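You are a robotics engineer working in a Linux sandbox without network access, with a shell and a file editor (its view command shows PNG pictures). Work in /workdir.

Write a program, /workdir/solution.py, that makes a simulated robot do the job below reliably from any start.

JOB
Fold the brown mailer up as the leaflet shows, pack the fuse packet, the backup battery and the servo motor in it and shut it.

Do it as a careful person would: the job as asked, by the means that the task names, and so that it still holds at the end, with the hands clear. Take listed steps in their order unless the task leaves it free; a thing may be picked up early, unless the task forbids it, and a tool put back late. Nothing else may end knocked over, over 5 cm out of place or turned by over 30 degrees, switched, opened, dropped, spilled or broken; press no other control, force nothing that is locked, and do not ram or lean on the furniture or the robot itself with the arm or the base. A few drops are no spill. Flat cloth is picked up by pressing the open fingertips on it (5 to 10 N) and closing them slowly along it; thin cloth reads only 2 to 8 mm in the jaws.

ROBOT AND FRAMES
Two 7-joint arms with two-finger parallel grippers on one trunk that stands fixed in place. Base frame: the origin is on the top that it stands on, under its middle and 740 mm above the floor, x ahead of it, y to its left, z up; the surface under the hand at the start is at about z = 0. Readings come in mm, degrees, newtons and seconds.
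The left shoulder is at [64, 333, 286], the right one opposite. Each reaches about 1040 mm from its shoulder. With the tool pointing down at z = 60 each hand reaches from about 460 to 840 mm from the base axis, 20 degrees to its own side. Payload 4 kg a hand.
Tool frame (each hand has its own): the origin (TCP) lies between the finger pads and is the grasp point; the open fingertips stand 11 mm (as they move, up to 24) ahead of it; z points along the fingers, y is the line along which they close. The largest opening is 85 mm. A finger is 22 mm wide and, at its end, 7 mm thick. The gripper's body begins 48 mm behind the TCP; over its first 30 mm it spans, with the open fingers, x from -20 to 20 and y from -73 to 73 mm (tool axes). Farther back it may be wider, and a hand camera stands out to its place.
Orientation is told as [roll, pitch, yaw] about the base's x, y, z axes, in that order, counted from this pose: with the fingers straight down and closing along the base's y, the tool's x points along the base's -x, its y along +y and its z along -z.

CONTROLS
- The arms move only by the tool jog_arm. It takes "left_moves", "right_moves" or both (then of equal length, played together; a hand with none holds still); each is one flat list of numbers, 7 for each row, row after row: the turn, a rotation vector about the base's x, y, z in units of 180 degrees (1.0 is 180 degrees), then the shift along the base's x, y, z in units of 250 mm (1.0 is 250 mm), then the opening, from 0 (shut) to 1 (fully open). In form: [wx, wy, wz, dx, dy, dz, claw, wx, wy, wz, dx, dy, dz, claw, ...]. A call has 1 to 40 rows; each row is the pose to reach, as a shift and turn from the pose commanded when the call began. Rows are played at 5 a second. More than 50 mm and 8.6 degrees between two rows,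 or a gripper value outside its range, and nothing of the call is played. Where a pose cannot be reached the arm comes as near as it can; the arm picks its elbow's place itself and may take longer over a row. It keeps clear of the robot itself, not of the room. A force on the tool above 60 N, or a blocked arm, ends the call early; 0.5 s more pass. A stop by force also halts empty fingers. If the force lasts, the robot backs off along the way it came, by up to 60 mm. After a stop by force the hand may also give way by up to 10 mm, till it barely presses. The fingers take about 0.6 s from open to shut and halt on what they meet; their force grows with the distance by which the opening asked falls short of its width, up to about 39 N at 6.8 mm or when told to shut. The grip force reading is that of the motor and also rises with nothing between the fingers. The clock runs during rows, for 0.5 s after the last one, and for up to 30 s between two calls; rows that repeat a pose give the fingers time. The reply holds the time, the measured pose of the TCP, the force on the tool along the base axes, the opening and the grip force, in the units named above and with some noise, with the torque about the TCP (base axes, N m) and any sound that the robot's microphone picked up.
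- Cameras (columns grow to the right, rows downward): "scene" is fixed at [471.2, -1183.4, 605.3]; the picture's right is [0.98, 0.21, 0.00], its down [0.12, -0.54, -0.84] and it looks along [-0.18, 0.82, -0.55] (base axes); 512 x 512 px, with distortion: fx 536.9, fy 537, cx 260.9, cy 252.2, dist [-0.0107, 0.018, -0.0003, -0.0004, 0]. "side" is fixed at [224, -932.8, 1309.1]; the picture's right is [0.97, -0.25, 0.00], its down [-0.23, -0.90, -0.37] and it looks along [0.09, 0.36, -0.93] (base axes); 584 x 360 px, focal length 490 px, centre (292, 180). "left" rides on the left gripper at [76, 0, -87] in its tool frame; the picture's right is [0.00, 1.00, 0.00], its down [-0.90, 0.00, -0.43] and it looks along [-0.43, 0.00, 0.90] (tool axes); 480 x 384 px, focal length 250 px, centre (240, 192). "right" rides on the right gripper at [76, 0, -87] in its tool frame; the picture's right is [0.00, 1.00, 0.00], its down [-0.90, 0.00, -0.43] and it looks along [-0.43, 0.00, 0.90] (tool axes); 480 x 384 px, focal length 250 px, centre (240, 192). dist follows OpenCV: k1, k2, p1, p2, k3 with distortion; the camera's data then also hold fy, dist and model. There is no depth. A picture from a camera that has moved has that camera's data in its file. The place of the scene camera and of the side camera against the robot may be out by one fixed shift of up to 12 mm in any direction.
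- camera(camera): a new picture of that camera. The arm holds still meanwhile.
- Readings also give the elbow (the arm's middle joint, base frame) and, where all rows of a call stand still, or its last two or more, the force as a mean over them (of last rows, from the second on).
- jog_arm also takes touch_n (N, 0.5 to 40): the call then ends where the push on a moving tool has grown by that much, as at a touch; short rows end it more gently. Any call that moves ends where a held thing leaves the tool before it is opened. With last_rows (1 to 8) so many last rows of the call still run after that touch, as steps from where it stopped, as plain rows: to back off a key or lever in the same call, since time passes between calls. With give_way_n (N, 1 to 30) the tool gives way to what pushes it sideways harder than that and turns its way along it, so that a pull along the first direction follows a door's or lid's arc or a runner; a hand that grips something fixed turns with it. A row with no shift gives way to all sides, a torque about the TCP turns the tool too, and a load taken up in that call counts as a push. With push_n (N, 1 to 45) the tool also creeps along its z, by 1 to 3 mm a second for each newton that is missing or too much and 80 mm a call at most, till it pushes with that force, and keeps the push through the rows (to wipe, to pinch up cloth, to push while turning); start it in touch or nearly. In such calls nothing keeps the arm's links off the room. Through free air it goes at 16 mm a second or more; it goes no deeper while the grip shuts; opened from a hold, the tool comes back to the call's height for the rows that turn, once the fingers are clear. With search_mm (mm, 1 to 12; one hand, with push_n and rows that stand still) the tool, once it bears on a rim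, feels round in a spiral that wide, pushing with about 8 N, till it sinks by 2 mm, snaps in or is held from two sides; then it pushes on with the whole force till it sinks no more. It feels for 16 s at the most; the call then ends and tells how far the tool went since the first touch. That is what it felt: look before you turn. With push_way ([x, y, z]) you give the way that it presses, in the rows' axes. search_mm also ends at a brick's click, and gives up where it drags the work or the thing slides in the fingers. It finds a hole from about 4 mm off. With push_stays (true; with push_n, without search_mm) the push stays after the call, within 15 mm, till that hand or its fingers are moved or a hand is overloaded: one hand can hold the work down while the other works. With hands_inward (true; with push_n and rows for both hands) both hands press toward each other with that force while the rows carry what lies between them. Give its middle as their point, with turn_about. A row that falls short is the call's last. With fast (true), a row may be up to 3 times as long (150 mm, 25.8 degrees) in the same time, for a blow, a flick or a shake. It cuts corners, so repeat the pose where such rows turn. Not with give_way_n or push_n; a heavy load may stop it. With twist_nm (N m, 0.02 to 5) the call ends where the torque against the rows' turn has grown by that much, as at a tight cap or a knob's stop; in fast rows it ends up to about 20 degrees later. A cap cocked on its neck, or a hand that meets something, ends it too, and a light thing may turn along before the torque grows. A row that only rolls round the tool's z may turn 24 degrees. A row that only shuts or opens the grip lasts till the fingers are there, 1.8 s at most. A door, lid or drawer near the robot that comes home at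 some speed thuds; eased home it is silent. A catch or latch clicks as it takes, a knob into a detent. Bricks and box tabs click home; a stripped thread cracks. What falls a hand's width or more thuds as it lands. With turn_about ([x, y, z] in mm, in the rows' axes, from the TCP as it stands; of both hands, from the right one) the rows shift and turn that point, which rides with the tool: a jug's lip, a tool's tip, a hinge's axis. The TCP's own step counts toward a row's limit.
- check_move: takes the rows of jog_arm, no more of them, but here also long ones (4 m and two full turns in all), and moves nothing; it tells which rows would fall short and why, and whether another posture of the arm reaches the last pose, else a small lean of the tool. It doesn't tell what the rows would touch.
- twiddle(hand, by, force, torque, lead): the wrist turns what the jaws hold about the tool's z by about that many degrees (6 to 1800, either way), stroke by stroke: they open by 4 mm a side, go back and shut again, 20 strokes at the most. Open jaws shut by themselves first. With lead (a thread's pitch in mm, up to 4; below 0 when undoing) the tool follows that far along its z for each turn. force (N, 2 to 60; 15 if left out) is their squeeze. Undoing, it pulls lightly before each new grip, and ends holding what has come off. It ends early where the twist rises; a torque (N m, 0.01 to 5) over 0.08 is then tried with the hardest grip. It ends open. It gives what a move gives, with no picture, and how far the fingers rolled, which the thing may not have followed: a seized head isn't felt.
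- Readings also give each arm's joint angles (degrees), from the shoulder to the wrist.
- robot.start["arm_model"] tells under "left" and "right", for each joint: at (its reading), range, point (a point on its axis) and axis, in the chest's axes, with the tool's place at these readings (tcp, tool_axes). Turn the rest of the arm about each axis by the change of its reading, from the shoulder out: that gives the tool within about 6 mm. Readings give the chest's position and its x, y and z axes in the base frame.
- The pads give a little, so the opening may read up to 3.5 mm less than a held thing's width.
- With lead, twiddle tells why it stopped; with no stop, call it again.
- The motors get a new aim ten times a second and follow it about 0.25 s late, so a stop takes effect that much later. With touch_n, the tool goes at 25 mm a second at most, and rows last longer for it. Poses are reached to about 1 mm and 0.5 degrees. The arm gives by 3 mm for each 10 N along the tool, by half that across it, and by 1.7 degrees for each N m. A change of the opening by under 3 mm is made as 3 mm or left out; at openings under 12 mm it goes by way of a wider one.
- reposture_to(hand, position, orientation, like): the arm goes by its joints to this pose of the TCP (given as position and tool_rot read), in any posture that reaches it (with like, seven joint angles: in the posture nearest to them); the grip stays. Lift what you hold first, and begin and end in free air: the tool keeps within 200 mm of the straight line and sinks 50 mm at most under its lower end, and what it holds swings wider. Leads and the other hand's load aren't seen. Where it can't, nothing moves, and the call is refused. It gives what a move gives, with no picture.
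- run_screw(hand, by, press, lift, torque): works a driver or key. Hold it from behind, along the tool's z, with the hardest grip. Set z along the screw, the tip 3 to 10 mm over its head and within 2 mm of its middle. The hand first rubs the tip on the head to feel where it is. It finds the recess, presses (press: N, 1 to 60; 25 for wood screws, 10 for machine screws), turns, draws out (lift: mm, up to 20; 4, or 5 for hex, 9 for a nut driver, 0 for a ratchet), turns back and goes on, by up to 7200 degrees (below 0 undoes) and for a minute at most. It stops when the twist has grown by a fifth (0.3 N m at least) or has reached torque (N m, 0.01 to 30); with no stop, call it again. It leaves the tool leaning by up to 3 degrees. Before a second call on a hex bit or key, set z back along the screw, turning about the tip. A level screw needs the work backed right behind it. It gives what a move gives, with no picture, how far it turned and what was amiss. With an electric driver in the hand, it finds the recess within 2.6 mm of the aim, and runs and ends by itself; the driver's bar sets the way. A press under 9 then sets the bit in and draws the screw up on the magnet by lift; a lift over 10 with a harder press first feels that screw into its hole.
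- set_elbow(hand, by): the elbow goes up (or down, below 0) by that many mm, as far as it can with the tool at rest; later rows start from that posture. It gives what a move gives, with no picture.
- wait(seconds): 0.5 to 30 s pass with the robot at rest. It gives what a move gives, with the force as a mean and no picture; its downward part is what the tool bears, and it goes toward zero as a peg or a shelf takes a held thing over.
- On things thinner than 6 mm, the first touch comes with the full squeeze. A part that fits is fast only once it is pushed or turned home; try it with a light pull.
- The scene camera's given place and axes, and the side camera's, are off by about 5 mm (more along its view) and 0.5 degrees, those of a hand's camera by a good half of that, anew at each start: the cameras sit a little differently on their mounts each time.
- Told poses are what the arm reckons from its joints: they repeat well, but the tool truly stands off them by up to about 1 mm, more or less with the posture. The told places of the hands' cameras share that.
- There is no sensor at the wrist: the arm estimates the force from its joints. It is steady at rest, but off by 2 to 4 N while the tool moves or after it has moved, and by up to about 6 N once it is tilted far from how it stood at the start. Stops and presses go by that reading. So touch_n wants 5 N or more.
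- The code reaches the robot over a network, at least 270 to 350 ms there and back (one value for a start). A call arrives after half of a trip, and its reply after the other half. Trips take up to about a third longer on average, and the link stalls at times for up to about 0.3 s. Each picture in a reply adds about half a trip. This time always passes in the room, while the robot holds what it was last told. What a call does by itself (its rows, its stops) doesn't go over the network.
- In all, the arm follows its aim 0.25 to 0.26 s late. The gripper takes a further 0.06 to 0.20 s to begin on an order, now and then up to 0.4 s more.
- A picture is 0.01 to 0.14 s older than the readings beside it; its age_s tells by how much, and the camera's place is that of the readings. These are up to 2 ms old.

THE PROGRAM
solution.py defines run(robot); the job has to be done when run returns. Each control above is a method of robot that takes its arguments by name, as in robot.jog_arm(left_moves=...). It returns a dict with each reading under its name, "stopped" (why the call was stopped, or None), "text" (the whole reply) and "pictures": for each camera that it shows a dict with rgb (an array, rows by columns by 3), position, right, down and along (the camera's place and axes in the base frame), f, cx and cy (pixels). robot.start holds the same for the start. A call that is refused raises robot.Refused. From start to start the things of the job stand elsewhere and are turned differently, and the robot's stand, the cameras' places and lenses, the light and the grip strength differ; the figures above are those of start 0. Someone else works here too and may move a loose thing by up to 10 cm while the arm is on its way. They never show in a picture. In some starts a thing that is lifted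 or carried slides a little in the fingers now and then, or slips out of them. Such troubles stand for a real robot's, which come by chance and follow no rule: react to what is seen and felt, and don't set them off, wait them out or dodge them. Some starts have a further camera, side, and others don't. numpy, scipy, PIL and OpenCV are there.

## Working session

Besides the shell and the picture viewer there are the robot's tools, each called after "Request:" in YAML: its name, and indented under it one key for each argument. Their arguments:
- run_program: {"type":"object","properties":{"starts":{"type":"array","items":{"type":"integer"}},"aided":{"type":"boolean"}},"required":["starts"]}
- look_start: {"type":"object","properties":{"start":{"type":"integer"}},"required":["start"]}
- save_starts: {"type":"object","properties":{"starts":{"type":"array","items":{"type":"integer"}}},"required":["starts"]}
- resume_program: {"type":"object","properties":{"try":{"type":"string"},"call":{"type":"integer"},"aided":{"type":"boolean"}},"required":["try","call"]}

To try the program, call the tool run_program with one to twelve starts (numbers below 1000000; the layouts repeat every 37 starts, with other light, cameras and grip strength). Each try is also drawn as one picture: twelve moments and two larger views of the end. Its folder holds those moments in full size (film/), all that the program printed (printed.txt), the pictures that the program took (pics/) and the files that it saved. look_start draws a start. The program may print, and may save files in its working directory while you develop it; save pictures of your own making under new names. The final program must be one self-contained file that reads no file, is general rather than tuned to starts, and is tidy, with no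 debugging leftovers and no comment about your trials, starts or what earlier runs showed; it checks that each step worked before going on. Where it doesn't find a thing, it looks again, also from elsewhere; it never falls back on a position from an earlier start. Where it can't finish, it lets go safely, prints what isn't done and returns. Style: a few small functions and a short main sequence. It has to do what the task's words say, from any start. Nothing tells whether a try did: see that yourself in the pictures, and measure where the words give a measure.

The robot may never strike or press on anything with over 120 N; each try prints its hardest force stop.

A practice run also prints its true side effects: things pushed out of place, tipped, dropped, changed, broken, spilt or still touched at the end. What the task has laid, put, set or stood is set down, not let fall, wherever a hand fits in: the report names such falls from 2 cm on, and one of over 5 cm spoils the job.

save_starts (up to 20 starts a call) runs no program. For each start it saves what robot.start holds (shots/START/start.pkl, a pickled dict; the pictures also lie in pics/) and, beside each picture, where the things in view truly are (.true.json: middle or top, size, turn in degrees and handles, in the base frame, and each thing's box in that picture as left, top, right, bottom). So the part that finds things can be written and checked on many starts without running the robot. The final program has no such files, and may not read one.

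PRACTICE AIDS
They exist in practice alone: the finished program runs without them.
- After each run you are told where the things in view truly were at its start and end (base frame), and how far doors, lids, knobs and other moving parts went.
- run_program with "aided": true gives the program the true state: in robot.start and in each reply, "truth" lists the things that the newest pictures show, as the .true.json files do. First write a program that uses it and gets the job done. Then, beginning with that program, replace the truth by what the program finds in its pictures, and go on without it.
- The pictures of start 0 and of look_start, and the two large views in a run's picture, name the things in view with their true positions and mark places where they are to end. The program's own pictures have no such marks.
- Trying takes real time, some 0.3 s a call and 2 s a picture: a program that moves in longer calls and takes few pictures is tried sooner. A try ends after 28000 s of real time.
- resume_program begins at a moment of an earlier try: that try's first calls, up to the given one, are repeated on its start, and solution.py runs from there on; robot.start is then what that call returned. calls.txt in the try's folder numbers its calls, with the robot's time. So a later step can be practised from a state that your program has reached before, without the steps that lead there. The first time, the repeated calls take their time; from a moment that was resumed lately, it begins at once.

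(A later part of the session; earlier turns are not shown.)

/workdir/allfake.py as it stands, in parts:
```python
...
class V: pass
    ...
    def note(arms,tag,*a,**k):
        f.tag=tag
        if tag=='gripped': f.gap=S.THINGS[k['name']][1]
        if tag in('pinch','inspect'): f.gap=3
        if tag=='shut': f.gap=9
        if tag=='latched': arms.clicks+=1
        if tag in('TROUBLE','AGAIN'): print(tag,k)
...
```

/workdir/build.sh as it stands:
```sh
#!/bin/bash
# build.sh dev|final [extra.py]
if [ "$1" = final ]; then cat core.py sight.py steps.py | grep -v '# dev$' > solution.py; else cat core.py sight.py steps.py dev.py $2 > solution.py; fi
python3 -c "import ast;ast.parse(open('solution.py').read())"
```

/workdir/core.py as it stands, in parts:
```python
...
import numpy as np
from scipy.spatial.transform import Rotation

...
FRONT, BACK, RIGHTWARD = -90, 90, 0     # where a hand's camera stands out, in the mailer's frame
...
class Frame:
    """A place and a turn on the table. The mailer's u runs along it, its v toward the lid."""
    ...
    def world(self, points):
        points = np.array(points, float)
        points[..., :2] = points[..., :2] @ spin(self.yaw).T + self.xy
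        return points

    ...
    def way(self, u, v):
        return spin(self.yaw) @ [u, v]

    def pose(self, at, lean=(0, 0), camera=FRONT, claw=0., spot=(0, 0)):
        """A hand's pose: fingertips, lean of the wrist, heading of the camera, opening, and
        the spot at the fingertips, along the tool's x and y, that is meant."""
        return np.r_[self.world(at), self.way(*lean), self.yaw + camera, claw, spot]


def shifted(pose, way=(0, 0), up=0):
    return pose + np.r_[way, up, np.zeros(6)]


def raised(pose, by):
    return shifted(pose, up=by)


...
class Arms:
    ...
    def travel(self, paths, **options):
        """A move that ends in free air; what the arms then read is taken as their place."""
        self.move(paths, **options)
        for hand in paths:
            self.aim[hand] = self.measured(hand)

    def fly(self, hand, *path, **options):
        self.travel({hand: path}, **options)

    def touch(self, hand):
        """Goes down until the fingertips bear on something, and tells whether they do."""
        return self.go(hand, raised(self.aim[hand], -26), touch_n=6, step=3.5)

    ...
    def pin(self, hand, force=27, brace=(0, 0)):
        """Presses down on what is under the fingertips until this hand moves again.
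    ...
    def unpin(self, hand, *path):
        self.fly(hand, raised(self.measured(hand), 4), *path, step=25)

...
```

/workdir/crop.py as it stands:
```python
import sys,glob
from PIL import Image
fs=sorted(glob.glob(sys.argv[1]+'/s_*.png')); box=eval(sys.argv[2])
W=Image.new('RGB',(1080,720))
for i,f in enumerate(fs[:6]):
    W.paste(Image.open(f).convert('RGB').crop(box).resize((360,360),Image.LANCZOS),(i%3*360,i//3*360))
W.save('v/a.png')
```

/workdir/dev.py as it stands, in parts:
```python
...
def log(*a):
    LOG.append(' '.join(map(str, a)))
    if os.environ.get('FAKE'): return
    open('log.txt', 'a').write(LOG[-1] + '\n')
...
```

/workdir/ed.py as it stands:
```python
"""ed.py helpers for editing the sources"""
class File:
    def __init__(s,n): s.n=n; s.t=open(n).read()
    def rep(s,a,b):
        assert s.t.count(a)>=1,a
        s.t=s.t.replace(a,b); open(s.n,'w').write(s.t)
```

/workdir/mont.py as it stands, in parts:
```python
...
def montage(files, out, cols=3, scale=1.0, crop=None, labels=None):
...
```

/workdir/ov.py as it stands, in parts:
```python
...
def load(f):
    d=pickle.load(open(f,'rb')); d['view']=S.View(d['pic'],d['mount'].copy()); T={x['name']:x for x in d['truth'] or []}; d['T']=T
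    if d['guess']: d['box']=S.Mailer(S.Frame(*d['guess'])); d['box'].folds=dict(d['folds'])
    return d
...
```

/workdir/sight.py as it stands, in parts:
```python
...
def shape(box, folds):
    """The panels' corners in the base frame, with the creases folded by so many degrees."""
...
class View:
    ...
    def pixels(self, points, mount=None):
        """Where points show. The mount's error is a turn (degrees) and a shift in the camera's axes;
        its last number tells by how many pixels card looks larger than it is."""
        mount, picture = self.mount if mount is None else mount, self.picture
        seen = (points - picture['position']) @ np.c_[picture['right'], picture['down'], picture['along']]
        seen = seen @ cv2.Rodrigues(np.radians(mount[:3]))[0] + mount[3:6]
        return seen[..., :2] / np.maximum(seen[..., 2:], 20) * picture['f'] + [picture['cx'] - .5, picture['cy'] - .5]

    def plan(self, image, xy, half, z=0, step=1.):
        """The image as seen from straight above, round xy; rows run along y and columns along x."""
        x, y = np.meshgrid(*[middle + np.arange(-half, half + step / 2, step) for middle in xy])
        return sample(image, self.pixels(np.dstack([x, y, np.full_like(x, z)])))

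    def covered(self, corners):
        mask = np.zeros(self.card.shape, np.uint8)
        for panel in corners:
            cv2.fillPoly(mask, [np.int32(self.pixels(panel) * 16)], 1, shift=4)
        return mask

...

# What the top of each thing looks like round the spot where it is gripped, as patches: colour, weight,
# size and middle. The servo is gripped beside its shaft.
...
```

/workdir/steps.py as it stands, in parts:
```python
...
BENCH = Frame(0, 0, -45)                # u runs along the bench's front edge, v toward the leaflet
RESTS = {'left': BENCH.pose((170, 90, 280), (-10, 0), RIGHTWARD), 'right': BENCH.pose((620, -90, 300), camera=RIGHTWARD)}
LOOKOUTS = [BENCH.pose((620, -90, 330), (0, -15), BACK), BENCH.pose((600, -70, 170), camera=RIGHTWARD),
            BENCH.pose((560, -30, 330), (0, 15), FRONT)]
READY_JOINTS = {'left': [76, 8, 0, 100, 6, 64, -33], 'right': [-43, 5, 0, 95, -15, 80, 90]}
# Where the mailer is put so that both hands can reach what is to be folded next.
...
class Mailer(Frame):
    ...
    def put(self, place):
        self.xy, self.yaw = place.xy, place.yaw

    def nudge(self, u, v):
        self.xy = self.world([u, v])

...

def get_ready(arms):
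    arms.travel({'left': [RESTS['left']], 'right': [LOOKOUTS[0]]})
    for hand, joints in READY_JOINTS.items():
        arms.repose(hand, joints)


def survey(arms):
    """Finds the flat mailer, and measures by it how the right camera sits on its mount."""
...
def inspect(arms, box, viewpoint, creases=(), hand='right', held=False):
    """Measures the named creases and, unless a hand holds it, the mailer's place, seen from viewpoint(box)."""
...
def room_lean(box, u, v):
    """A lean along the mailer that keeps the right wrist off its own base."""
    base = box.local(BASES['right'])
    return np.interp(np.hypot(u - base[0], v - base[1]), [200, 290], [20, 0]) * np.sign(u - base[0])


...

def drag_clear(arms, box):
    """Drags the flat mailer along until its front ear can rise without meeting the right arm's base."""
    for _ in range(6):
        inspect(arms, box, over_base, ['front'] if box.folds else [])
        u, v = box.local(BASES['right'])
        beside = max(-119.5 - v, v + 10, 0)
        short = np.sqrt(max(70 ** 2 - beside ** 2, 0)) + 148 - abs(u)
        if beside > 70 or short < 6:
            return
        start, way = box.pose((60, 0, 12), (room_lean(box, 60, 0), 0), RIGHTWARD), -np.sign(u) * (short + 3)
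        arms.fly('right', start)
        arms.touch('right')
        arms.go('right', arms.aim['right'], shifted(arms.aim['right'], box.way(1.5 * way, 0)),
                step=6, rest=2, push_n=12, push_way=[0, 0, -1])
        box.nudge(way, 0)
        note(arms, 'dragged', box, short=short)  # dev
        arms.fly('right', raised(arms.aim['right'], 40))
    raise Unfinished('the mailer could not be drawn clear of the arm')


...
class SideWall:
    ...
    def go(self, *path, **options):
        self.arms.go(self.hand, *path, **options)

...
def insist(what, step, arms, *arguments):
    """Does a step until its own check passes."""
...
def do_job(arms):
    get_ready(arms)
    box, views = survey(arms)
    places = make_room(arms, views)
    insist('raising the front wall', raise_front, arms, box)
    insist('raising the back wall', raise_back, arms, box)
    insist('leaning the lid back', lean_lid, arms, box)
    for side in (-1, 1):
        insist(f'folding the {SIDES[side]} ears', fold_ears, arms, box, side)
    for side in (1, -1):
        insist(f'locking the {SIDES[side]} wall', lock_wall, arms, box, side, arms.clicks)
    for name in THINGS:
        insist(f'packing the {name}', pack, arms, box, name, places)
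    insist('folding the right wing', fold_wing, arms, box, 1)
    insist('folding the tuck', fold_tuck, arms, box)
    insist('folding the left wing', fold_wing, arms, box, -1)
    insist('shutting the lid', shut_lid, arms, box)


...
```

Request:
resume_program:
  try: "runs/073_start46"
  call: 48
  aided: true

```text
start 46: the program ran to its end; ended at 139 s after 11 calls; force stops 0; side effects: screen cloth was pushed out of place; spares mailer front is still touched; picture: runs/085_start46/film.png
truly, at the start (base frame, mm): brown mailer middle [307.0, -325.0, 2.0], turned 74.0 degrees; fuse packet middle [594.0, -437.0, 9.0], turned -83.0 degrees; brown mailer inside top [303.0, -324.0, 3.0], turned 74.0 degrees; backup battery middle [504.0, -503.0, 9.0], turned -132.0 degrees; servo motor middle [550.0, -596.0, 9.0], turned -3.0 degrees; leaflet middle [593.0, -135.0, 133.0], turned -45.0 degrees; brown mailer left front ear middle [358.0, -465.0, 2.0], turned to 0.0 degrees (shut 90.0, open 0.0); brown mailer left inner wall middle [253.0, -517.0, 2.0], turned to 0.0 degrees (shut 90.0, open 0.0); brown mailer right inner wall middle [361.0, -134.0, 2.0], turned to 0.0 degrees (shut 90.0, open 0.0); brown mailer left wall top middle [262.0, -484.0, 2.0], turned to 0.0 degrees (shut 90.0, open 0.0); brown mailer left outer wall middle [271.0, -450.0, 2.0], turned to -0.0 degrees (shut 90.0, open 0.0); model arm hand middle [820.0, -682.0, 270.0], turned to -0.0 degrees (shut -15.0, open 90.0); brown mailer right wall top middle [352.0, -167.0, 2.0], turned to 0.0 degrees (shut 90.0, open 0.0); brown mailer right front ear middle [424.0, -233.0, 2.0], turned to 0.0 degrees (shut 90.0, open 0.0); model arm forearm middle [820.0,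 -670.0, 213.0], turned to -0.0 degrees (shut -15.0, open 95.0); brown mailer right outer wall middle [342.0, -200.0, 2.0], turned to -0.0 degrees (shut 90.0, open 0.0)
truly, at the end (base frame, mm): brown mailer middle [271.0, -454.0, 7.0], turned -70.0 degrees; fuse packet middle [646.0, -487.0, 9.0], turned -135.0 degrees; brown mailer inside top [275.0, -452.0, 9.0], turned -70.0 degrees; backup battery middle [485.0, -648.0, 9.0], turned -135.0 degrees; servo motor middle [550.0, -596.0, 9.0], turned -3.0 degrees; brown mailer right front ear middle [254.0, -589.0, 30.0], turned to -12.9 degrees (shut 90.0, open 0.0); brown mailer front wall middle [218.0, -475.0, 38.0], turned to 89.8 degrees (shut 90.0, open 0.0); brown mailer right outer wall middle [317.0, -575.0, 2.0], turned to 3.1 degrees (shut 90.0, open 0.0); brown mailer right wall top middle [329.0, -608.0, 2.0], turned to 0.0 degrees (shut 90.0, open 0.0); brown mailer right inner wall middle [341.0, -640.0, 2.0], turned to 0.0 degrees (shut 90.0, open 0.0); brown mailer right back ear middle [396.0, -536.0, 2.0], turned to 2.5 degrees (shut 90.0, open 0.0); brown mailer back wall middle [355.0, -423.0, 7.0], turned to -0.0 degrees (shut 90.0, open 0.0); brown mailer left front ear middle [171.0, -365.0, 43.0], turned to -12.9 degrees (shut 90.0, open 0.0); brown mailer left inner wall middle [202.0, -267.0, 18.0], turned to 0.0 degrees (shut 90.0, open 0.0); blue cloth middle [95.0, -192.0, 15.0], its own corners [[70.0, -181.0, 1.0], [166.0, -198.0, 1.0], [213.0, -168.0, 14.0], [20.0, -199.0, 1.0]], 21% lying open; brown mailer left wall top middle [214.0, -299.0, 16.0], turned to 0.0 degrees (shut 90.0, open 0.0)
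truly, parts that move: brown mailer left front ear turns from 90 (shut) to 0 (open) degrees: 0 at the start, -12.9 to 0 on the way, -12.9 at the end; brown mailer left inner wall turns from 90 (shut) to 0 (open) degrees: 0 at the start, 0 to 0 on the way, 0 at the end; brown mailer right inner wall turns from 90 (shut) to 0 (open) degrees: 0 at the start, 0 to 0 on the way, 0 at the end; brown mailer left wall top turns from 90 (shut) to 0 (open) degrees: 0 at the start, 0 to 0 on the way, 0 at the end; brown mailer left outer wall turns from 90 (shut) to 0 (open) degrees: -0 at the start, -0 to -0 on the way, 0 at the end; model arm hand turns from -15 (shut) to 90 (open) degrees: -0 at the start, -0 to -0 on the way, -0 at the end; brown mailer right wall top turns from 90 (shut) to 0 (open) degrees: 0 at the start, 0 to 0 on the way, 0 at the end; brown mailer right front ear turns from 90 (shut) to 0 (open) degrees: 0 at the start, -12.9 to 0 on the way, -12.9 at the end
```

```bash
cd /workdir && python3 crop.py runs/085_start46 "(290,40,490,240)"; cat runs/085_start46/log.txt | cut -c1-200
```

```text
0 [('brown mailer', [306.0, -324.0, 2.0]), ('pink cloth', [146.0, -24.0, 17.0])]
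1 [('brown mailer', [377.0, -401.0, 2.0]), ('pink cloth', [146.0, -24.0, 17.0])]
2 [('brown mailer', [362.0, -431.0, 2.0]), ('pink cloth', [146.0, -24.0, 17.0])]
3 [('brown mailer', [329.0, -461.0, 2.0]), ('blue cloth', [94.0, -194.0, 15.0])]
4 [('brown mailer', [282.0, -468.0, 2.0]), ('blue cloth', [95.0, -192.0, 16.0])]
5 [('brown mailer', [272.0, -454.0, 7.0]), ('blue cloth', [95.0, -192.0, 15.0])]
```

View /workdir/v/a.png

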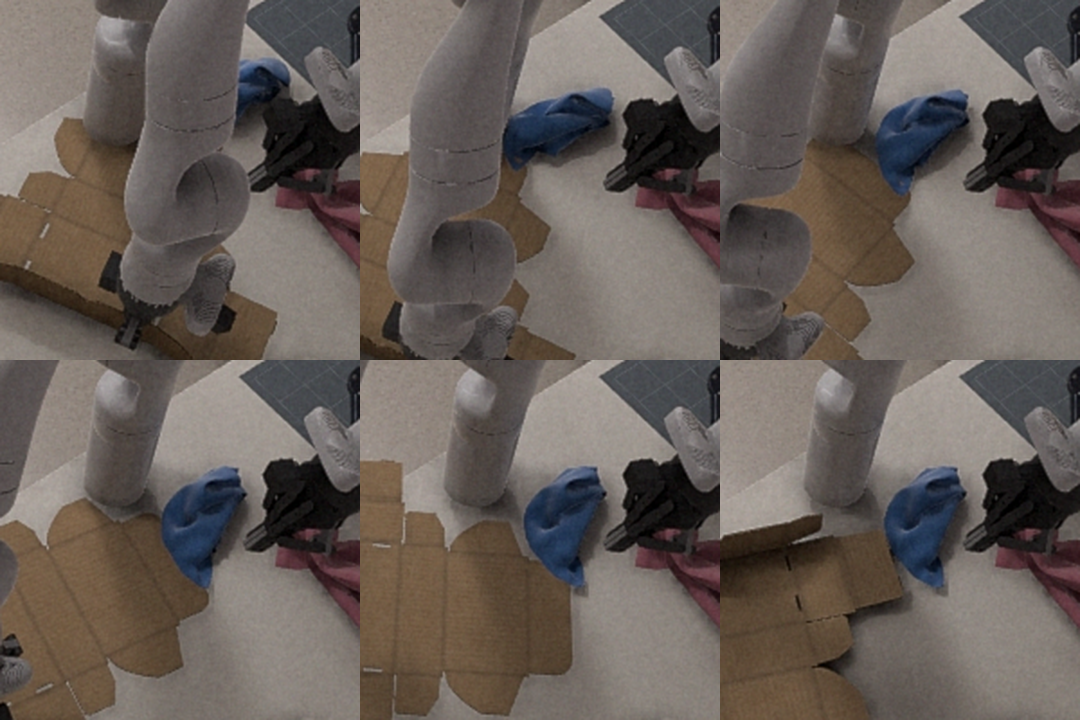

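```bash
cd /workdir && python3 - <<'E'
from ed import File
s=File('steps.py')
s.rep('''def get_ready(arms):
    arms.travel({'left': [RESTS['left']], 'right': [LOOKOUTS[0]]})
''','''def get_ready(arms):
    """Brings both arms to rest, in the posture that the steps begin from."""
    arms.travel({hand: [pose] for hand, pose in RESTS.items()})
''')
s.rep("'right': [-43, 5, 0, 95, -15, 80, 90]}","'right': [-30, 7, 0, 96, 0, 77, -15]}")
s.rep('''    insist('folding the right wing',''','''    get_ready(arms)
    insist('folding the right wing',''')
E
cat > x1.py <<'E'

def do_job(arms):
    get_ready(arms)
    box, views = survey(arms)
    view = arms.view('left', RESTS['left'])
    note(arms, 'cloth', box, view=view, guess=box)
    view = arms.view('left', BENCH.pose((200, 0, 280), (0, 10), RIGHTWARD))
    note(arms, 'cloth', box, view=view, guess=box)
E
./build.sh dev x1.py; head -12 runs/083_start73/joints.txt; cat ov.py
```

```text
1 [98, 8, 25, 100, 2, 64, -29] [58, 272, 703] [-20, 4, 25, 96, -17, 80, 93] [90, -347, 705]
2 [76, 8, -1, 100, 6, 64, -34] [79, 277, 703] [-20, 4, 25, 96, -17, 80, 93] [90, -347, 705]
3 [76, 8, 0, 100, 6, 64, -34] [79, 277, 703] [-42, 5, 2, 95, -15, 80, 91] [82, -357, 705]
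4 [76, 8, 0, 100, 6, 64, -34] [79, 277, 703] [-41, 5, 2, 95, -15, 80, 91] [82, -356, 705]
6 [76, 8, 0, 100, 6, 64, -34] [79, 277, 703] [-20, 13, 5, 115, -2, 52, -18] [148, -368, 696]
8 [76, 8, 0, 100, 6, 64, -34] [79, 277, 703] [5, 9, 11, 90, 10, 90, -129] [124, -330, 702]
10 [76, 8, 0, 100, 6, 64, -34] [79, 277, 703] [-48, 22, -2, 115, -15, 47, -66] [161, -450, 676]
12 [76, 8, 0, 100, 6, 64, -34] [79, 277, 703] [-49, 34, -4, 120, -19, 31, -58] [209, -511, 636]
13 [76, 8, 0, 100, 6, 64, -34] [79, 277, 703] [-50, 38, -5, 121, -20, 26, -56] [221, -530, 620]
14 [76, 8, 0, 100, 6, 64, -34] [79, 277, 703] [-50, 37, -5, 121, -20, 27, -56] [219, -527, 622]
15 [76, 8, 0, 100, 6, 64, -34] [79, 277, 703] [-46, 46, 4, 89, -20, 48, -72] [266, -551, 578]
16 [76, 8, 0, 100, 6, 64, -34] [79, 277, 703] [-46, 48, 3, 90, -21, 45, -71] [274, -561, 565]
"""overlay of the fit on pickled views: ov.py out.png cols scale file..."""
import sys, pickle, numpy as np, cv2, os
os.environ['FAKE']='1'
import solution as S, mont
def load(f):
    d=pickle.load(open(f,'rb')); d['view']=S.View(d['pic'],d['mount'].copy()); T={x['name']:x for x in d['truth'] or []}; d['T']=T
    if d['guess']: d['box']=S.Mailer(S.Frame(*d['guess'])); d['box'].folds=dict(d['folds'])
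    return d
def draw(view,place,folds,k=2):
    im=cv2.resize(np.uint8(view.picture['rgb']),None,fx=k,fy=k,interpolation=cv2.INTER_CUBIC)
    if place is None: return im
    C=S.shape(place,folds)
    n,nrm,e,pl=view.outline(C,3); P=view.pixels((S.EDGE_POINTS@np.vstack(C))[n])
    for p,q,nn,a in zip(P,e,nrm,pl):
        ok=a>.45 and abs((p-q)@nn+view.mount[6])<1.5
        cv2.circle(im,tuple(np.int32((p+.5)*k)),2,(0,255,0) if ok else (255,0,0),-1)
    return im
if __name__=='__main__':
    ims=[];L=[]
    for f in sys.argv[4:]:
        d=load(f)
        if d['guess']:
            place,folds,share=S.measure(d['view'],d['box'],d['creases'],False); ims.append(draw(d['view'],place,folds)); L.append(f[5:]+' %.2f'%share)
        else: ims.append(draw(d['view'],None,None)); L.append(f[5:])
    mont.montage(ims,sys.argv[1],int(sys.argv[2]),float(sys.argv[3]),labels=L)
```

Request:
run_program:
  starts: [46,83,73,37]
  aided: true

```text
start 46: the program ran to its end; ended at 41 s after 25 calls; force stops 0; side effects: none; picture: runs/086_start46/film.png
truly, at the start (base frame, mm): brown mailer middle [307.0, -325.0, 2.0], turned 74.0 degrees; fuse packet middle [594.0, -437.0, 9.0], turned -83.0 degrees; brown mailer inside top [303.0, -324.0, 3.0], turned 74.0 degrees; backup battery middle [504.0, -503.0, 9.0], turned -132.0 degrees; servo motor middle [550.0, -596.0, 9.0], turned -3.0 degrees; leaflet middle [593.0, -135.0, 133.0], turned -45.0 degrees; brown mailer left front ear middle [358.0, -465.0, 2.0], turned to 0.0 degrees (shut 90.0, open 0.0); brown mailer left inner wall middle [253.0, -517.0, 2.0], turned to 0.0 degrees (shut 90.0, open 0.0); brown mailer right inner wall middle [361.0, -134.0, 2.0], turned to 0.0 degrees (shut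 90.0, open 0.0); brown mailer left wall top middle [262.0, -484.0, 2.0], turned to 0.0 degrees (shut 90.0, open 0.0); brown mailer left outer wall middle [271.0, -450.0, 2.0], turned to -0.0 degrees (shut 90.0, open 0.0); model arm hand middle [820.0, -682.0, 270.0], turned to -0.0 degrees (shut -15.0, open 90.0); brown mailer right wall top middle [352.0, -167.0, 2.0], turned to 0.0 degrees (shut 90.0, open 0.0); brown mailer right front ear middle [424.0, -233.0, 2.0], turned to 0.0 degrees (shut 90.0, open 0.0); model arm forearm middle [820.0, -670.0, 213.0], turned to -0.0 degrees (shut -15.0, open 95.0); brown mailer right outer wall middle [342.0, -200.0, 2.0], turned to -0.0 degrees (shut 90.0, open 0.0)
truly, at the end (base frame, mm): brown mailer middle [307.0, -325.0, 2.0], turned 74.0 degrees; fuse packet middle [594.0, -437.0, 9.0], turned -83.0 degrees; brown mailer inside top [303.0, -324.0, 3.0], turned 74.0 degrees; backup battery middle [504.0, -503.0, 9.0], turned -132.0 degrees; servo motor middle [550.0, -596.0, 9.0], turned -3.0 degrees; pink cloth middle [146.0, -24.0, 17.0], its own corners [[87.0, -79.0, 1.0], [165.0, -61.0, 1.0], [229.0, 74.0, 1.0], [116.0, 59.0, 6.0]], 26% lying open; brown mailer right lid wing middle [167.0, -171.0, 2.0], turned to -0.0 degrees (shut 90.0, open 0.0); brown mailer left front ear middle [358.0, -465.0, 2.0], turned to 0.0 degrees (shut 90.0, open 0.0); brown mailer right back ear middle [255.0, -186.0, 2.0], turned to -0.0 degrees (shut 90.0, open 0.0); brown mailer left wall top middle [262.0, -484.0, 2.0], turned to 0.0 degrees (shut 90.0, open 0.0); brown mailer left outer wall middle [271.0, -450.0, 2.0], turned to -0.0 degrees (shut 90.0, open 0.0); brown mailer left inner wall middle [253.0, -517.0,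 2.0], turned to 0.0 degrees (shut 90.0, open 0.0); blue cloth middle [-11.0, -152.0, 23.0], its own corners [[-11.0, -145.0, 1.0], [40.0, -192.0, 0.0], [77.0, -187.0, 6.0], [-72.0, -102.0, 16.0]], 18% lying open; brown mailer front wall middle [392.0, -350.0, 2.0], turned to 0.0 degrees (shut 90.0, open 0.0); brown mailer right inner wall middle [361.0, -134.0, 2.0], turned to 0.0 degrees (shut 90.0, open 0.0); brown mailer right wall top middle [352.0, -167.0, 2.0], turned to 0.0 degrees (shut 90.0, open 0.0)
truly, parts that move: brown mailer left front ear turns from 90 (shut) to 0 (open) degrees: 0 at the start, 0 to 0 on the way, 0 at the end; brown mailer left inner wall turns from 90 (shut) to 0 (open) degrees: 0 at the start, 0 to 0 on the way, 0 at the end; brown mailer right inner wall turns from 90 (shut) to 0 (open) degrees: 0 at the start, 0 to 0 on the way, 0 at the end; brown mailer left wall top turns from 90 (shut) to 0 (open) degrees: 0 at the start, 0 to 0 on the way, 0 at the end; brown mailer left outer wall turns from 90 (shut) to 0 (open) degrees: -0 at the start, -0 to -0 on the way, -0 at the end; model arm hand turns from -15 (shut) to 90 (open) degrees: -0 at the start, -0 to -0 on the way, -0 at the end; brown mailer right wall top turns from 90 (shut) to 0 (open) degrees: 0 at the start, 0 to 0 on the way, 0 at the end; brown mailer right front ear turns from 90 (shut) to 0 (open) degrees: 0 at the start, 0 to 0 on the way, 0 at the end

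start 83: the program ran to its end; ended at 39 s after 25 calls; force stops 0; side effects: none; picture: runs/086_start83/film.png
truly, at the start (base frame, mm): brown mailer middle [307.0, -325.0, 2.0], turned 74.0 degrees; fuse packet middle [594.0, -437.0, 9.0], turned -83.0 degrees; brown mailer inside top [303.0, -324.0, 3.0], turned 74.0 degrees; backup battery middle [504.0, -503.0, 9.0], turned -132.0 degrees; servo motor middle [550.0, -596.0, 9.0], turned -3.0 degrees; brown mailer left front ear middle [358.0, -465.0, 2.0], turned to 0.0 degrees (shut 90.0, open 0.0); brown mailer left wall top middle [262.0, -484.0, 2.0], turned to 0.0 degrees (shut 90.0, open 0.0); brown mailer left inner wall middle [253.0, -517.0, 2.0], turned to 0.0 degrees (shut 90.0, open 0.0); brown mailer left outer wall middle [271.0, -450.0, 2.0], turned to -0.0 degrees (shut 90.0, open 0.0); brown mailer front wall middle [392.0, -350.0, 2.0], turned to 0.0 degrees (shut 90.0, open 0.0); leaflet middle [593.0, -135.0, 133.0], turned -45.0 degrees; brown mailer right inner wall middle [361.0, -134.0, 2.0], turned to 0.0 degrees (shut 90.0, open 0.0); brown mailer right wall top middle [352.0, -167.0, 2.0], turned to 0.0 degrees (shut 90.0, open 0.0); brown mailer left back ear middle [190.0, -417.0, 2.0], turned to -0.0 degrees (shut 90.0, open 0.0); brown mailer right outer wall middle [342.0, -200.0, 2.0], turned to -0.0 degrees (shut 90.0, open 0.0); brown mailer right front ear middle [424.0, -233.0, 2.0], turned to 0.0 degrees (shut 90.0, open 0.0)
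truly, at the end (base frame, mm): brown mailer middle [307.0, -325.0, 2.0], turned 74.0 degrees; fuse packet middle [594.0, -437.0, 9.0], turned -83.0 degrees; brown mailer inside top [303.0, -324.0, 3.0], turned 74.0 degrees; backup battery middle [504.0, -503.0, 9.0], turned -132.0 degrees; servo motor middle [550.0, -596.0, 9.0], turned -3.0 degrees; pink cloth middle [146.0, -24.0, 17.0], its own corners [[87.0, -79.0, 1.0], [165.0, -61.0, 1.0], [229.0, 74.0, 1.0], [116.0, 59.0, 6.0]], 26% lying open; brown mailer right lid wing middle [167.0, -171.0, 2.0], turned to -0.0 degrees (shut 90.0, open 0.0); brown mailer left front ear middle [358.0, -465.0, 2.0], turned to 0.0 degrees (shut 90.0, open 0.0); brown mailer right back ear middle [255.0, -186.0, 2.0], turned to -0.0 degrees (shut 90.0, open 0.0); brown mailer left wall top middle [262.0, -484.0, 2.0], turned to 0.0 degrees (shut 90.0, open 0.0); brown mailer left outer wall middle [271.0, -450.0, 2.0], turned to -0.0 degrees (shut 90.0, open 0.0); brown mailer left inner wall middle [253.0, -517.0, 2.0], turned to 0.0 degrees (shut 90.0, open 0.0); blue cloth middle [-11.0, -152.0, 23.0], its own corners [[-11.0, -145.0, 1.0], [40.0, -192.0, 0.0], [77.0, -187.0, 6.0], [-72.0, -102.0, 16.0]], 18% lying open; brown mailer front wall middle [392.0, -350.0, 2.0], turned to 0.0 degrees (shut 90.0, open 0.0); brown mailer right inner wall middle [361.0, -134.0, 2.0], turned to 0.0 degrees (shut 90.0, open 0.0); brown mailer right wall top middle [352.0, -167.0, 2.0], turned to 0.0 degrees (shut 90.0, open 0.0)
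truly, parts that move: brown mailer left front ear turns from 90 (shut) to 0 (open) degrees: 0 at the start, 0 to 0 on the way, 0 at the end; brown mailer left wall top turns from 90 (shut) to 0 (open) degrees: 0 at the start, 0 to 0 on the way, 0 at the end; brown mailer left inner wall turns from 90 (shut) to 0 (open) degrees: 0 at the start, 0 to 0 on the way, 0 at the end; brown mailer left outer wall turns from 90 (shut) to 0 (open) degrees: -0 at the start, -0 to -0 on the way, -0 at the end; brown mailer front wall turns from 90 (shut) to 0 (open) degrees: 0 at the start, 0 to 0 on the way, 0 at the end; brown mailer right inner wall turns from 90 (shut) to 0 (open) degrees: 0 at the start, 0 to 0 on the way, 0 at the end; brown mailer right wall top turns from 90 (shut) to 0 (open) degrees: 0 at the start, 0 to 0 on the way, 0 at the end; brown mailer left back ear turns from 90 (shut) to 0 (open) degrees: -0 at the start, -0 to -0 on the way, -0 at the end

start 73: the program ran to its end; ended at 40 s after 25 calls; force stops 0; side effects: none; picture: runs/086_start73/film.png
truly, at the start (base frame, mm): brown mailer middle [311.0, -337.0, 2.0], turned 26.0 degrees; fuse packet middle [531.0, -622.0, 9.0], turned 84.0 degrees; brown mailer inside top [309.0, -333.0, 3.0], turned 26.0 degrees; backup battery middle [638.0, -518.0, 9.0], turned 108.0 degrees; servo motor middle [343.0, -548.0, 9.0], turned 61.0 degrees; brown mailer right lid wing middle [333.0, -129.0, 2.0], turned to -0.0 degrees (shut 90.0, open 0.0); leaflet middle [593.0, -135.0, 133.0], turned -45.0 degrees; brown mailer front wall middle [350.0, -416.0, 2.0], turned to 0.0 degrees (shut 90.0, open 0.0); brown mailer right back ear middle [381.0, -205.0, 2.0], turned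 to -0.0 degrees (shut 90.0, open 0.0); brown mailer right front ear middle [458.0, -363.0, 2.0], turned to 0.0 degrees (shut 90.0, open 0.0); brown mailer tuck flap middle [197.0, -103.0, 2.0], turned to 0.0 degrees (shut 90.0, open 0.0); brown mailer lid middle [234.0, -178.0, 2.0], turned to 0.2 degrees (shut 90.0, open 0.0); brown mailer left front ear middle [241.0, -468.0, 2.0], turned to -0.0 degrees (shut 90.0, open 0.0); pink cloth middle [146.0, -24.0, 17.0], its own corners [[87.0, -79.0, 1.0], [165.0, -61.0, 1.0], [229.0, 74.0, 1.0], [116.0, 59.0, 6.0]], 26% lying open; brown mailer back wall middle [272.0, -256.0, 2.0], turned to 0.1 degrees (shut 90.0, open 0.0); brown mailer right wall top middle [459.0, -265.0, 2.0], turned to -0.0 degrees (shut 90.0, open 0.0)
truly, at the end (base frame, mm): brown mailer middle [311.0, -337.0, 2.0], turned 26.0 degrees; fuse packet middle [531.0, -622.0, 9.0], turned 84.0 degrees; brown mailer inside top [309.0, -333.0, 3.0], turned 26.0 degrees; backup battery middle [638.0, -518.0, 9.0], turned 108.0 degrees; servo motor middle [343.0, -548.0, 9.0], turned 61.0 degrees; pink cloth middle [146.0, -24.0, 17.0], its own corners [[87.0, -79.0, 1.0], [165.0, -61.0, 1.0], [229.0, 74.0, 1.0], [116.0, 59.0, 6.0]], 26% lying open; brown mailer tuck flap middle [197.0, -103.0, 2.0], turned to 0.0 degrees (shut 90.0, open 0.0); brown mailer lid middle [234.0, -178.0, 2.0], turned to 0.2 degrees (shut 90.0, open 0.0); brown mailer front wall middle [350.0, -416.0, 2.0], turned to 0.0 degrees (shut 90.0, open 0.0); brown mailer right lid wing middle [333.0, -129.0, 2.0], turned to -0.0 degrees (shut 90.0, open 0.0); brown mailer left lid wing middle [135.0, -226.0, 2.0], turned to -0.0 degrees (shut 90.0, open 0.0); brown mailer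 left front ear middle [241.0, -468.0, 2.0], turned to -0.0 degrees (shut 90.0, open 0.0); blue cloth middle [-11.0, -152.0, 23.0], its own corners [[-11.0, -145.0, 1.0], [40.0, -192.0, 1.0], [78.0, -187.0, 3.0], [-72.0, -102.0, 16.0]], 18% lying open; brown mailer right front ear middle [458.0, -363.0, 2.0], turned to 0.0 degrees (shut 90.0, open 0.0); brown mailer back wall middle [272.0, -256.0, 2.0], turned to 0.1 degrees (shut 90.0, open 0.0); brown mailer left outer wall middle [194.0, -393.0, 2.0], turned to -0.0 degrees (shut 90.0, open 0.0)
truly, parts that move: brown mailer right lid wing turns from 90 (shut) to 0 (open) degrees: -0 at the start, -0 to -0 on the way, -0 at the end; brown mailer front wall turns from 90 (shut) to 0 (open) degrees: 0 at the start, 0 to 0 on the way, 0 at the end; brown mailer right back ear turns from 90 (shut) to 0 (open) degrees: -0 at the start, -0 to -0 on the way, -0 at the end; brown mailer right front ear turns from 90 (shut) to 0 (open) degrees: 0 at the start, 0 to 0 on the way, 0 at the end; brown mailer tuck flap turns from 90 (shut) to 0 (open) degrees: 0 at the start, 0 to 0 on the way, 0 at the end; brown mailer lid turns from 90 (shut) to 0 (open) degrees: 0.2 at the start, 0.2 to 0.2 on the way, 0.2 at the end; brown mailer left front ear turns from 90 (shut) to 0 (open) degrees: -0 at the start, -0 to -0 on the way, -0 at the end; brown mailer back wall turns from 90 (shut) to 0 (open) degrees: 0.1 at the start, 0.1 to 0.1 on the way, 0.1 at the end

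start 37: the program ran to its end; ended at 42 s after 25 calls; force stops 0; side effects: none; picture: runs/086_start37/film.png
truly, at the start (base frame, mm): brown mailer middle [321.0, -348.0, 2.0], turned 25.0 degrees; fuse packet middle [529.0, -576.0, 9.0], turned 109.0 degrees; brown mailer inside top [319.0, -344.0, 3.0], turned 25.0 degrees; backup battery middle [571.0, -485.0, 9.0], turned -31.0 degrees; servo motor middle [368.0, -654.0, 9.0], turned 174.0 degrees; leaflet middle [593.0, -135.0, 133.0], turned -45.0 degrees; brown mailer front wall middle [359.0, -428.0, 2.0], turned to 0.0 degrees (shut 90.0, open 0.0); brown mailer right front ear middle [467.0, -376.0, 2.0], turned to -0.0 degrees (shut 90.0, open 0.0); brown mailer right outer wall middle [439.0, -293.0, 2.0], turned to -0.0 degrees (shut 90.0, open 0.0); brown mailer left front ear middle [249.0, -478.0, 2.0], turned to -0.0 degrees (shut 90.0, open 0.0); brown mailer right wall top middle [470.0, -278.0, 2.0], turned to 0.0 degrees (shut 90.0, open 0.0); brown mailer right inner wall middle [501.0, -263.0, 2.0], turned to 0.0 degrees (shut 90.0, open 0.0); brown mailer right back ear middle [393.0, -217.0, 2.0], turned to 0.0 degrees (shut 90.0, open 0.0); brown mailer right lid wing middle [346.0, -141.0, 2.0], turned to 0.0 degrees (shut 90.0, open 0.0); brown mailer left outer wall middle [203.0, -403.0, 2.0], turned to -0.0 degrees (shut 90.0, open 0.0); brown mailer back wall middle [283.0, -267.0, 2.0], turned to -0.0 degrees (shut 90.0, open 0.0)
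truly, at the end (base frame, mm): brown mailer middle [321.0, -348.0, 2.0], turned 25.0 degrees; fuse packet middle [529.0, -576.0, 9.0], turned 109.0 degrees; brown mailer inside top [319.0, -344.0, 3.0], turned 25.0 degrees; backup battery middle [571.0, -485.0, 9.0], turned -31.0 degrees; servo motor middle [368.0, -654.0, 9.0], turned 174.0 degrees; pink cloth middle [146.0, -24.0, 17.0], its own corners [[87.0, -79.0, 1.0], [165.0, -61.0, 1.0], [229.0, 74.0, 1.0], [116.0, 59.0, 6.0]], 26% lying open; brown mailer tuck flap middle [211.0, -112.0, 2.0], turned to -0.0 degrees (shut 90.0, open 0.0); brown mailer front wall middle [359.0, -428.0, 2.0], turned to 0.0 degrees (shut 90.0, open 0.0); brown mailer lid middle [246.0, -188.0, 2.0], turned to -0.0 degrees (shut 90.0, open 0.0); brown mailer left front ear middle [249.0, -478.0, 2.0], turned to -0.0 degrees (shut 90.0, open 0.0); brown mailer left lid wing middle [146.0, -234.0, 2.0], turned to 0.0 degrees (shut 90.0, open 0.0); brown mailer right lid wing middle [346.0, -141.0, 2.0], turned to 0.0 degrees (shut 90.0, open 0.0); blue cloth middle [-11.0, -152.0, 23.0], its own corners [[-11.0, -145.0, 1.0], [40.0, -192.0, 1.0], [78.0, -187.0, 3.0], [-72.0, -102.0, 16.0]], 18% lying open; brown mailer right front ear middle [467.0, -376.0, 2.0], turned to -0.0 degrees (shut 90.0, open 0.0); brown mailer left outer wall middle [203.0, -403.0, 2.0], turned to -0.0 degrees (shut 90.0, open 0.0); brown mailer back wall middle [283.0, -267.0, 2.0], turned to -0.0 degrees (shut 90.0, open 0.0)
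truly, parts that move: brown mailer front wall turns from 90 (shut) to 0 (open) degrees: 0 at the start, 0 to 0 on the way, 0 at the end; brown mailer right front ear turns from 90 (shut) to 0 (open) degrees: -0 at the start, -0 to -0 on the way, -0 at the end; brown mailer right outer wall turns from 90 (shut) to 0 (open) degrees: -0 at the start, -0 to -0 on the way, -0 at the end; brown mailer left front ear turns from 90 (shut) to 0 (open) degrees: -0 at the start, -0 to -0 on the way, -0 at the end; brown mailer right wall top turns from 90 (shut) to 0 (open) degrees: 0 at the start, 0 to 0 on the way, 0 at the end; brown mailer right inner wall turns from 90 (shut) to 0 (open) degrees: 0 at the start, 0 to 0 on the way, 0 at the end; brown mailer right back ear turns from 90 (shut) to 0 (open) degrees: 0 at the start, 0 to 0 on the way, 0 at the end; brown mailer right lid wing turns from 90 (shut) to 0 (open) degrees: 0 at the start, 0 to 0 on the way, 0 at the end
```

```bash
cd /workdir && python3 - <<'E'
import glob,cv2,numpy as np,ov,mont
S=ov.S
ims=[]
for s in (46,83,73,37):
    for f in sorted(glob.glob('runs/086_start%d/v*.pkl'%s)):
        d=ov.load(f); v=d['view']; im=np.uint8(v.picture['rgb']).copy()
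        for p in S.shape(d['box'],{}): cv2.polylines(im,[np.int32(v.pixels(p))],True,(0,255,0))
        ims.append(im)
mont.montage(ims[0::2]+ims[1::2],'v/a.png',4,.8)
E
head -6 runs/086_start46/joints.txt
```

```text
1 [78, 8, 2, 100, 6, 64, -33] [77, 277, 703] [-30, 7, -1, 96, 0, 77, -16] [103, -361, 703]
2 [78, 8, 2, 100, 5, 64, -33] [77, 277, 703] [-30, 7, -1, 96, 0, 77, -16] [103, -361, 703]
3 [78, 8, 2, 100, 5, 64, -33] [77, 277, 703] [-30, 7, -1, 96, 0, 77, -16] [103, -361, 703]
4 [78, 8, 2, 100, 5, 64, -33] [77, 277, 703] [-44, 5, -1, 95, -15, 80, 90] [82, -358, 705]
6 [78, 8, 2, 100, 5, 64, -33] [77, 277, 703] [-22, 13, 3, 114, -1, 52, -20] [148, -371, 695]
8 [78, 8, 2, 100, 5, 64, -33] [77, 277, 703] [3, 9, 9, 90, 10, 90, -130] [126, -332, 701]
```

View /workdir/v/a.png

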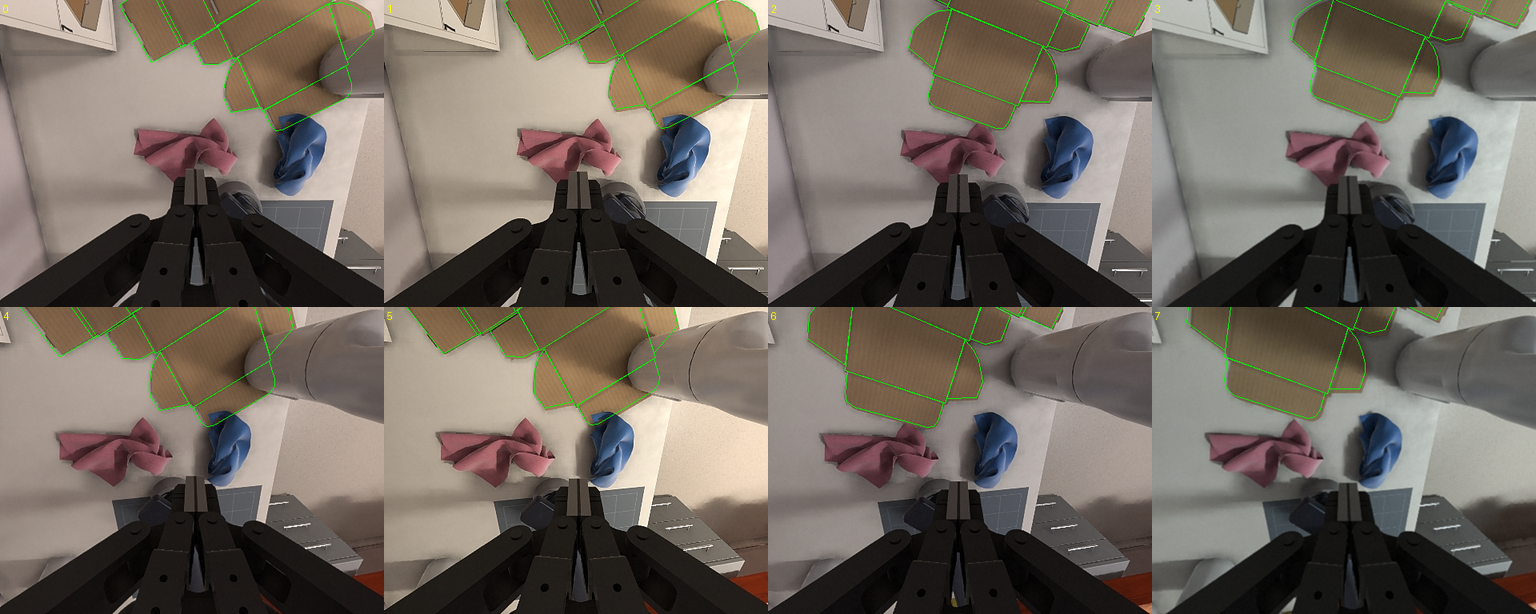

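```bash
cd /workdir && python3 - <<'E'
from ed import File
s=File('sight.py')
s.rep('''# What the top of each thing looks like''','''def find_snag(view, box, xy, half=150):
    """Where a coloured cloth that lies partly on the flat mailer, within half of xy, can be held beside it."""
    shades = np.log(view.rgb)
    coloured = (np.ptp(shades, axis=2) > .35) * (view.card < .1) * view.clear * (view.rgb.max(axis=2) > .15)
    cloth, card = (view.plan(mask, xy, half, z=3) > .5 for mask in (coloured, view.covered(shape(box, {}))))
    overlap = np.argwhere(cloth & card)
    spots = np.argwhere((distance_transform_edt(cloth) > 9) & (distance_transform_edt(~card) > 22))
    if len(overlap) > 100 and len(spots):
        return xy - half + min(spots, key=lambda spot: np.linalg.norm(spot - overlap.mean(axis=0)))[::-1]


# What the top of each thing looks like''')
s=File('core.py')
s.rep('''from scipy.spatial''','''from scipy.ndimage import distance_transform_edt
from scipy.spatial''')
s=File('steps.py')
s.rep('''def drag_clear(arms, box):
''','''def drag(arms, box, spot, way):
    """Drags the flat mailer about that way, by a fingertip on that spot of its base."""
    arms.fly('right', box.pose((*spot, 12), (room_lean(box, *spot), 0), RIGHTWARD))
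    arms.touch('right')
    arms.go('right', arms.aim['right'], shifted(arms.aim['right'], 1.5 * way),
            step=6, rest=2, push_n=12, push_way=[0, 0, -1])
    box.put(Frame(*box.xy + way, box.yaw))
    note(arms, 'dragged', box, way=way)  # dev
    arms.fly('right', raised(arms.aim['right'], 40))


def unsnag(arms, box):
    """If a cloth lies on the mailer, the left hand holds it while the right one draws the mailer out."""
    def snag():
        return find_snag(arms.view('left', RESTS['left']), box, BENCH.world([170, -20]))

    spot = snag()
    note(arms, 'snag', spot=np.zeros(0) if spot is None else spot)  # dev
    if spot is None:
        return True
    hold = Frame(*spot, BENCH.yaw).pose((0, 0, 14), (0, 15), RIGHTWARD)
    inspect(arms, box, over_base)
    arms.fly('left', raised(hold, 100), hold)
    arms.pin('left', 12)
    drag(arms, box, (0, 20), BENCH.way(65, 0))
    arms.unpin('left', raised(hold, 100), RESTS['left'])
    inspect(arms, box, over_base)
    return snag() is None


def drag_clear(arms, box):
''')
s.rep('''        start, way = box.pose((60, 0, 12), (room_lean(box, 60, 0), 0), RIGHTWARD), -np.sign(u) * (short + 3)
        arms.fly('right', start)
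        arms.touch('right')
        arms.go('right', arms.aim['right'], shifted(arms.aim['right'], box.way(1.5 * way, 0)),
                step=6, rest=2, push_n=12, push_way=[0, 0, -1])
        box.nudge(way, 0)
        note(arms, 'dragged', box, short=short)  # dev
        arms.fly('right', raised(arms.aim['right'], 40))
''','''        drag(arms, box, (60, 0), box.way(-np.sign(u) * (short + 3), 0))
''')
s.rep('''    insist('raising the front wall',''','''    insist('freeing the mailer', unsnag, arms, box)
    insist('raising the front wall',''')
E
./build.sh dev; python3 - <<'E'
import glob,cv2,numpy as np,ov,mont
S=ov.S
ims=[]
for s in (46,83,73,37):
    f=sorted(glob.glob('runs/086_start%d/v*.pkl'%s))[0]
    d=ov.load(f); view=d['view']; xy=S.BENCH.world([170,-20]); half=150
    print(s,S.find_snag(view,d['box'],xy))
    shades = np.log(view.rgb)
    coloured = (np.ptp(shades, axis=2) > .35) * (view.card < .1) * view.clear * (view.rgb.max(axis=2) > .15)
    cloth, card = (view.plan(mask, xy, half, z=3) > .5 for mask in (coloured, view.covered(S.shape(d['box'], {}))))
    print((cloth&card).sum())
    ims.append(np.uint8(np.dstack([cloth,card,0*card])*255))
mont.montage(ims,'v/a.png',4,.7)
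E
grep -n "def camera" -A12 fake.py | head -30; cat allfake.py
```

```text
46 [  21.1 -194.4]
872
83 [  24.1 -199.4]
644
73 None
0
37 None
0
47:    def camera(s,camera): s.t+=.5; r=s.reply(); r['pictures']={camera:None}; return r
48-    def jog_arm(s,left_moves=None,right_moves=None,touch_n=None,**k):
49-        mv={h:np.reshape(m,(-1,7)) for h,m in(('left',left_moves),('right',right_moves)) if m is not None}; c0=dict(s.cmd); s.n+=1
50-        N=len(next(iter(mv.values()))); assert N<=40; worst={h:(0,0) for h in mv}; gap=(1e9,); stopped=None; Q={h:[] for h in mv}; low=1e9; base=1e9
51-        for i in range(N):
52-            for h,m in mv.items():
53-                p=c0[h][0]+m[i,3:6]*250; R=rv(m[i,:3]*np.pi)@c0[h][1]; d=np.linalg.norm(p-s.cmd[h][0])
54-                assert d<=50.01 and np.degrees(Rot.from_matrix(R@s.cmd[h][1].T).magnitude())<=8.61
55-                if touch_n:
56-                    s.t+=max(0,d/25-.2)
57-                    if (p+R[:,2]*(24-13*m[i,6]**2))[2]<1: stopped='touch'
58-                s.cmd[h]=(p,R,m[i,6]); worst[h]=np.maximum(worst[h],s.arm[h].ik(p,R)); Q[h].append(np.degrees(s.arm[h].q))
59-            L,Rr=(s.arm[h].balls(s.cmd[h][2]) for h in('left','right'))
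"""offline reach check of the whole program, with seeing replaced by the truth"""
import sys, os; os.environ['FAKE']='1'
import fake, tab, numpy as np, solution as S
class V: pass
def go(s, verbose):
    f=fake.Fake(s, verbose); T=tab.truth(s); m=T['brown mailer']; F=lambda t:S.Frame(*t['centre'][:2],t['yaw'])
    places={n:F(T[n]) for n in S.THINGS}; print('==',s,m['centre'][:2],m['yaw'])
    S.View=lambda *a:V(); S.search=lambda v,b,*a:b if isinstance(b,S.Mailer) else F(m); S.fit=lambda v,b,folds,*a,**k:(b,folds,1); S.scan=lambda v,b,folds,c:-6 if c=='lid' and folds.get(c)==0 else folds.get(c,0)
    S.cover=lambda *a:0; S.looks_folded=lambda *a:True
    seen=[]; S.find_thing=lambda v,n,xy,*a,**k:(seen.append(n) or seen.count(n)-1,S.Frame(*xy,0)) if k else (1,places[n])
    if not hasattr(S,'fs'): S.fs=S.free_spot
    def fs(n,p): places[n]=S.fs(n,p); return places[n]
    S.free_spot=fs
    def note(arms,tag,*a,**k):
        f.tag=tag
        if tag=='gripped': f.gap=S.THINGS[k['name']][1]
        if tag in('pinch','inspect'): f.gap=3
        if tag=='shut': f.gap=9
        if tag=='latched': arms.clicks+=1
        if tag in('TROUBLE','AGAIN'): print(tag,k)
    S.note=note; S.Arms.gap=lambda self,h:getattr(f,'gap',85)
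    S.Arms.touch=lambda self,h,depth=26:(self.go(h,S.raised(self.aim[h],-min(depth,max(0,self.aim[h][2]-(66 if self.aim[h][2]>60 else 0))))),True)[1]
    S.run(f); print('   t',round(f.t))
for s in (map(int,[a for a in sys.argv[1:] if a!='v']) if sys.argv[1:] else range(37)): go(s,'v' in sys.argv)
```

View /workdir/v/a.png

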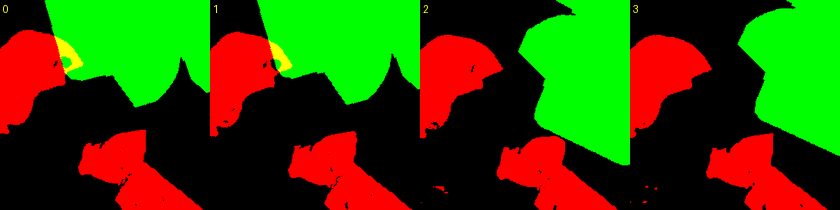

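```bash
cd /workdir && python3 - <<'E'
from ed import File
s=File('allfake.py')
s.rep("    S.cover=lambda","    snags=[np.array([21.,-195])] if s==9 else []; S.find_snag=lambda *a:snags.pop() if snags else None\n    S.cover=lambda")
E
python3 allfake.py 9 35 14 2>/dev/null | cut -c1-200; grep -n "def reposture_to" -A8 fake.py | cut -c1-200
```

```text
== 9 [307.0, -325.0] 74.0
[158 t=439 after shut] l: J4 39..61 J5 -0..26 J6 60..87 J7 58..76 gap (17, 21, 34) low 47 self 248
[159 t=440 after shut] l: J4 40..40 J5 27..27 J6 87..87 J7 57..57 gap (16, 21, 34) low 47 self 248
[160 t=445 after astride] l: J4 40..42 J5 28..35 J6 87..87 J7 52..57 gap (15, 21, 34) low 25 self 248
[161 t=447 after latched] l: J4 42..42 J5 36..36 J6 87..87 J7 51..51 gap (19, 21, 34) low 22 self 248
   t 696
== 35 [311.0, -368.0] 79.0
[147 t=414 after shut] l: J4 39..61 J5 -0..26 J6 60..87 J7 58..76 gap (17, 21, 34) low 47 self 248
[148 t=415 after shut] l: J4 40..40 J5 27..27 J6 87..87 J7 57..57 gap (16, 21, 34) low 47 self 248
[149 t=420 after astride] l: J4 40..42 J5 28..35 J6 87..87 J7 52..57 gap (15, 21, 34) low 25 self 248
[150 t=422 after latched] l: J4 42..42 J5 36..36 J6 87..87 J7 51..51 gap (19, 21, 34) low 22 self 248
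   t 670
== 14 [242.0, -384.0] -37.0
[160 t=438 after shut] l: J4 39..61 J5 -0..26 J6 60..87 J7 58..76 gap (17, 21, 34) low 47 self 248
[161 t=439 after shut] l: J4 40..40 J5 27..27 J6 87..87 J7 57..57 gap (16, 21, 34) low 47 self 248
[162 t=444 after astride] l: J4 40..42 J5 29..35 J6 87..87 J7 52..57 gap (15, 21, 34) low 25 self 248
[163 t=446 after latched] l: J4 42..42 J5 36..36 J6 87..87 J7 51..51 gap (19, 21, 34) low 22 self 248
   t 695
76:    def reposture_to(s,**k): return s.reply()
```

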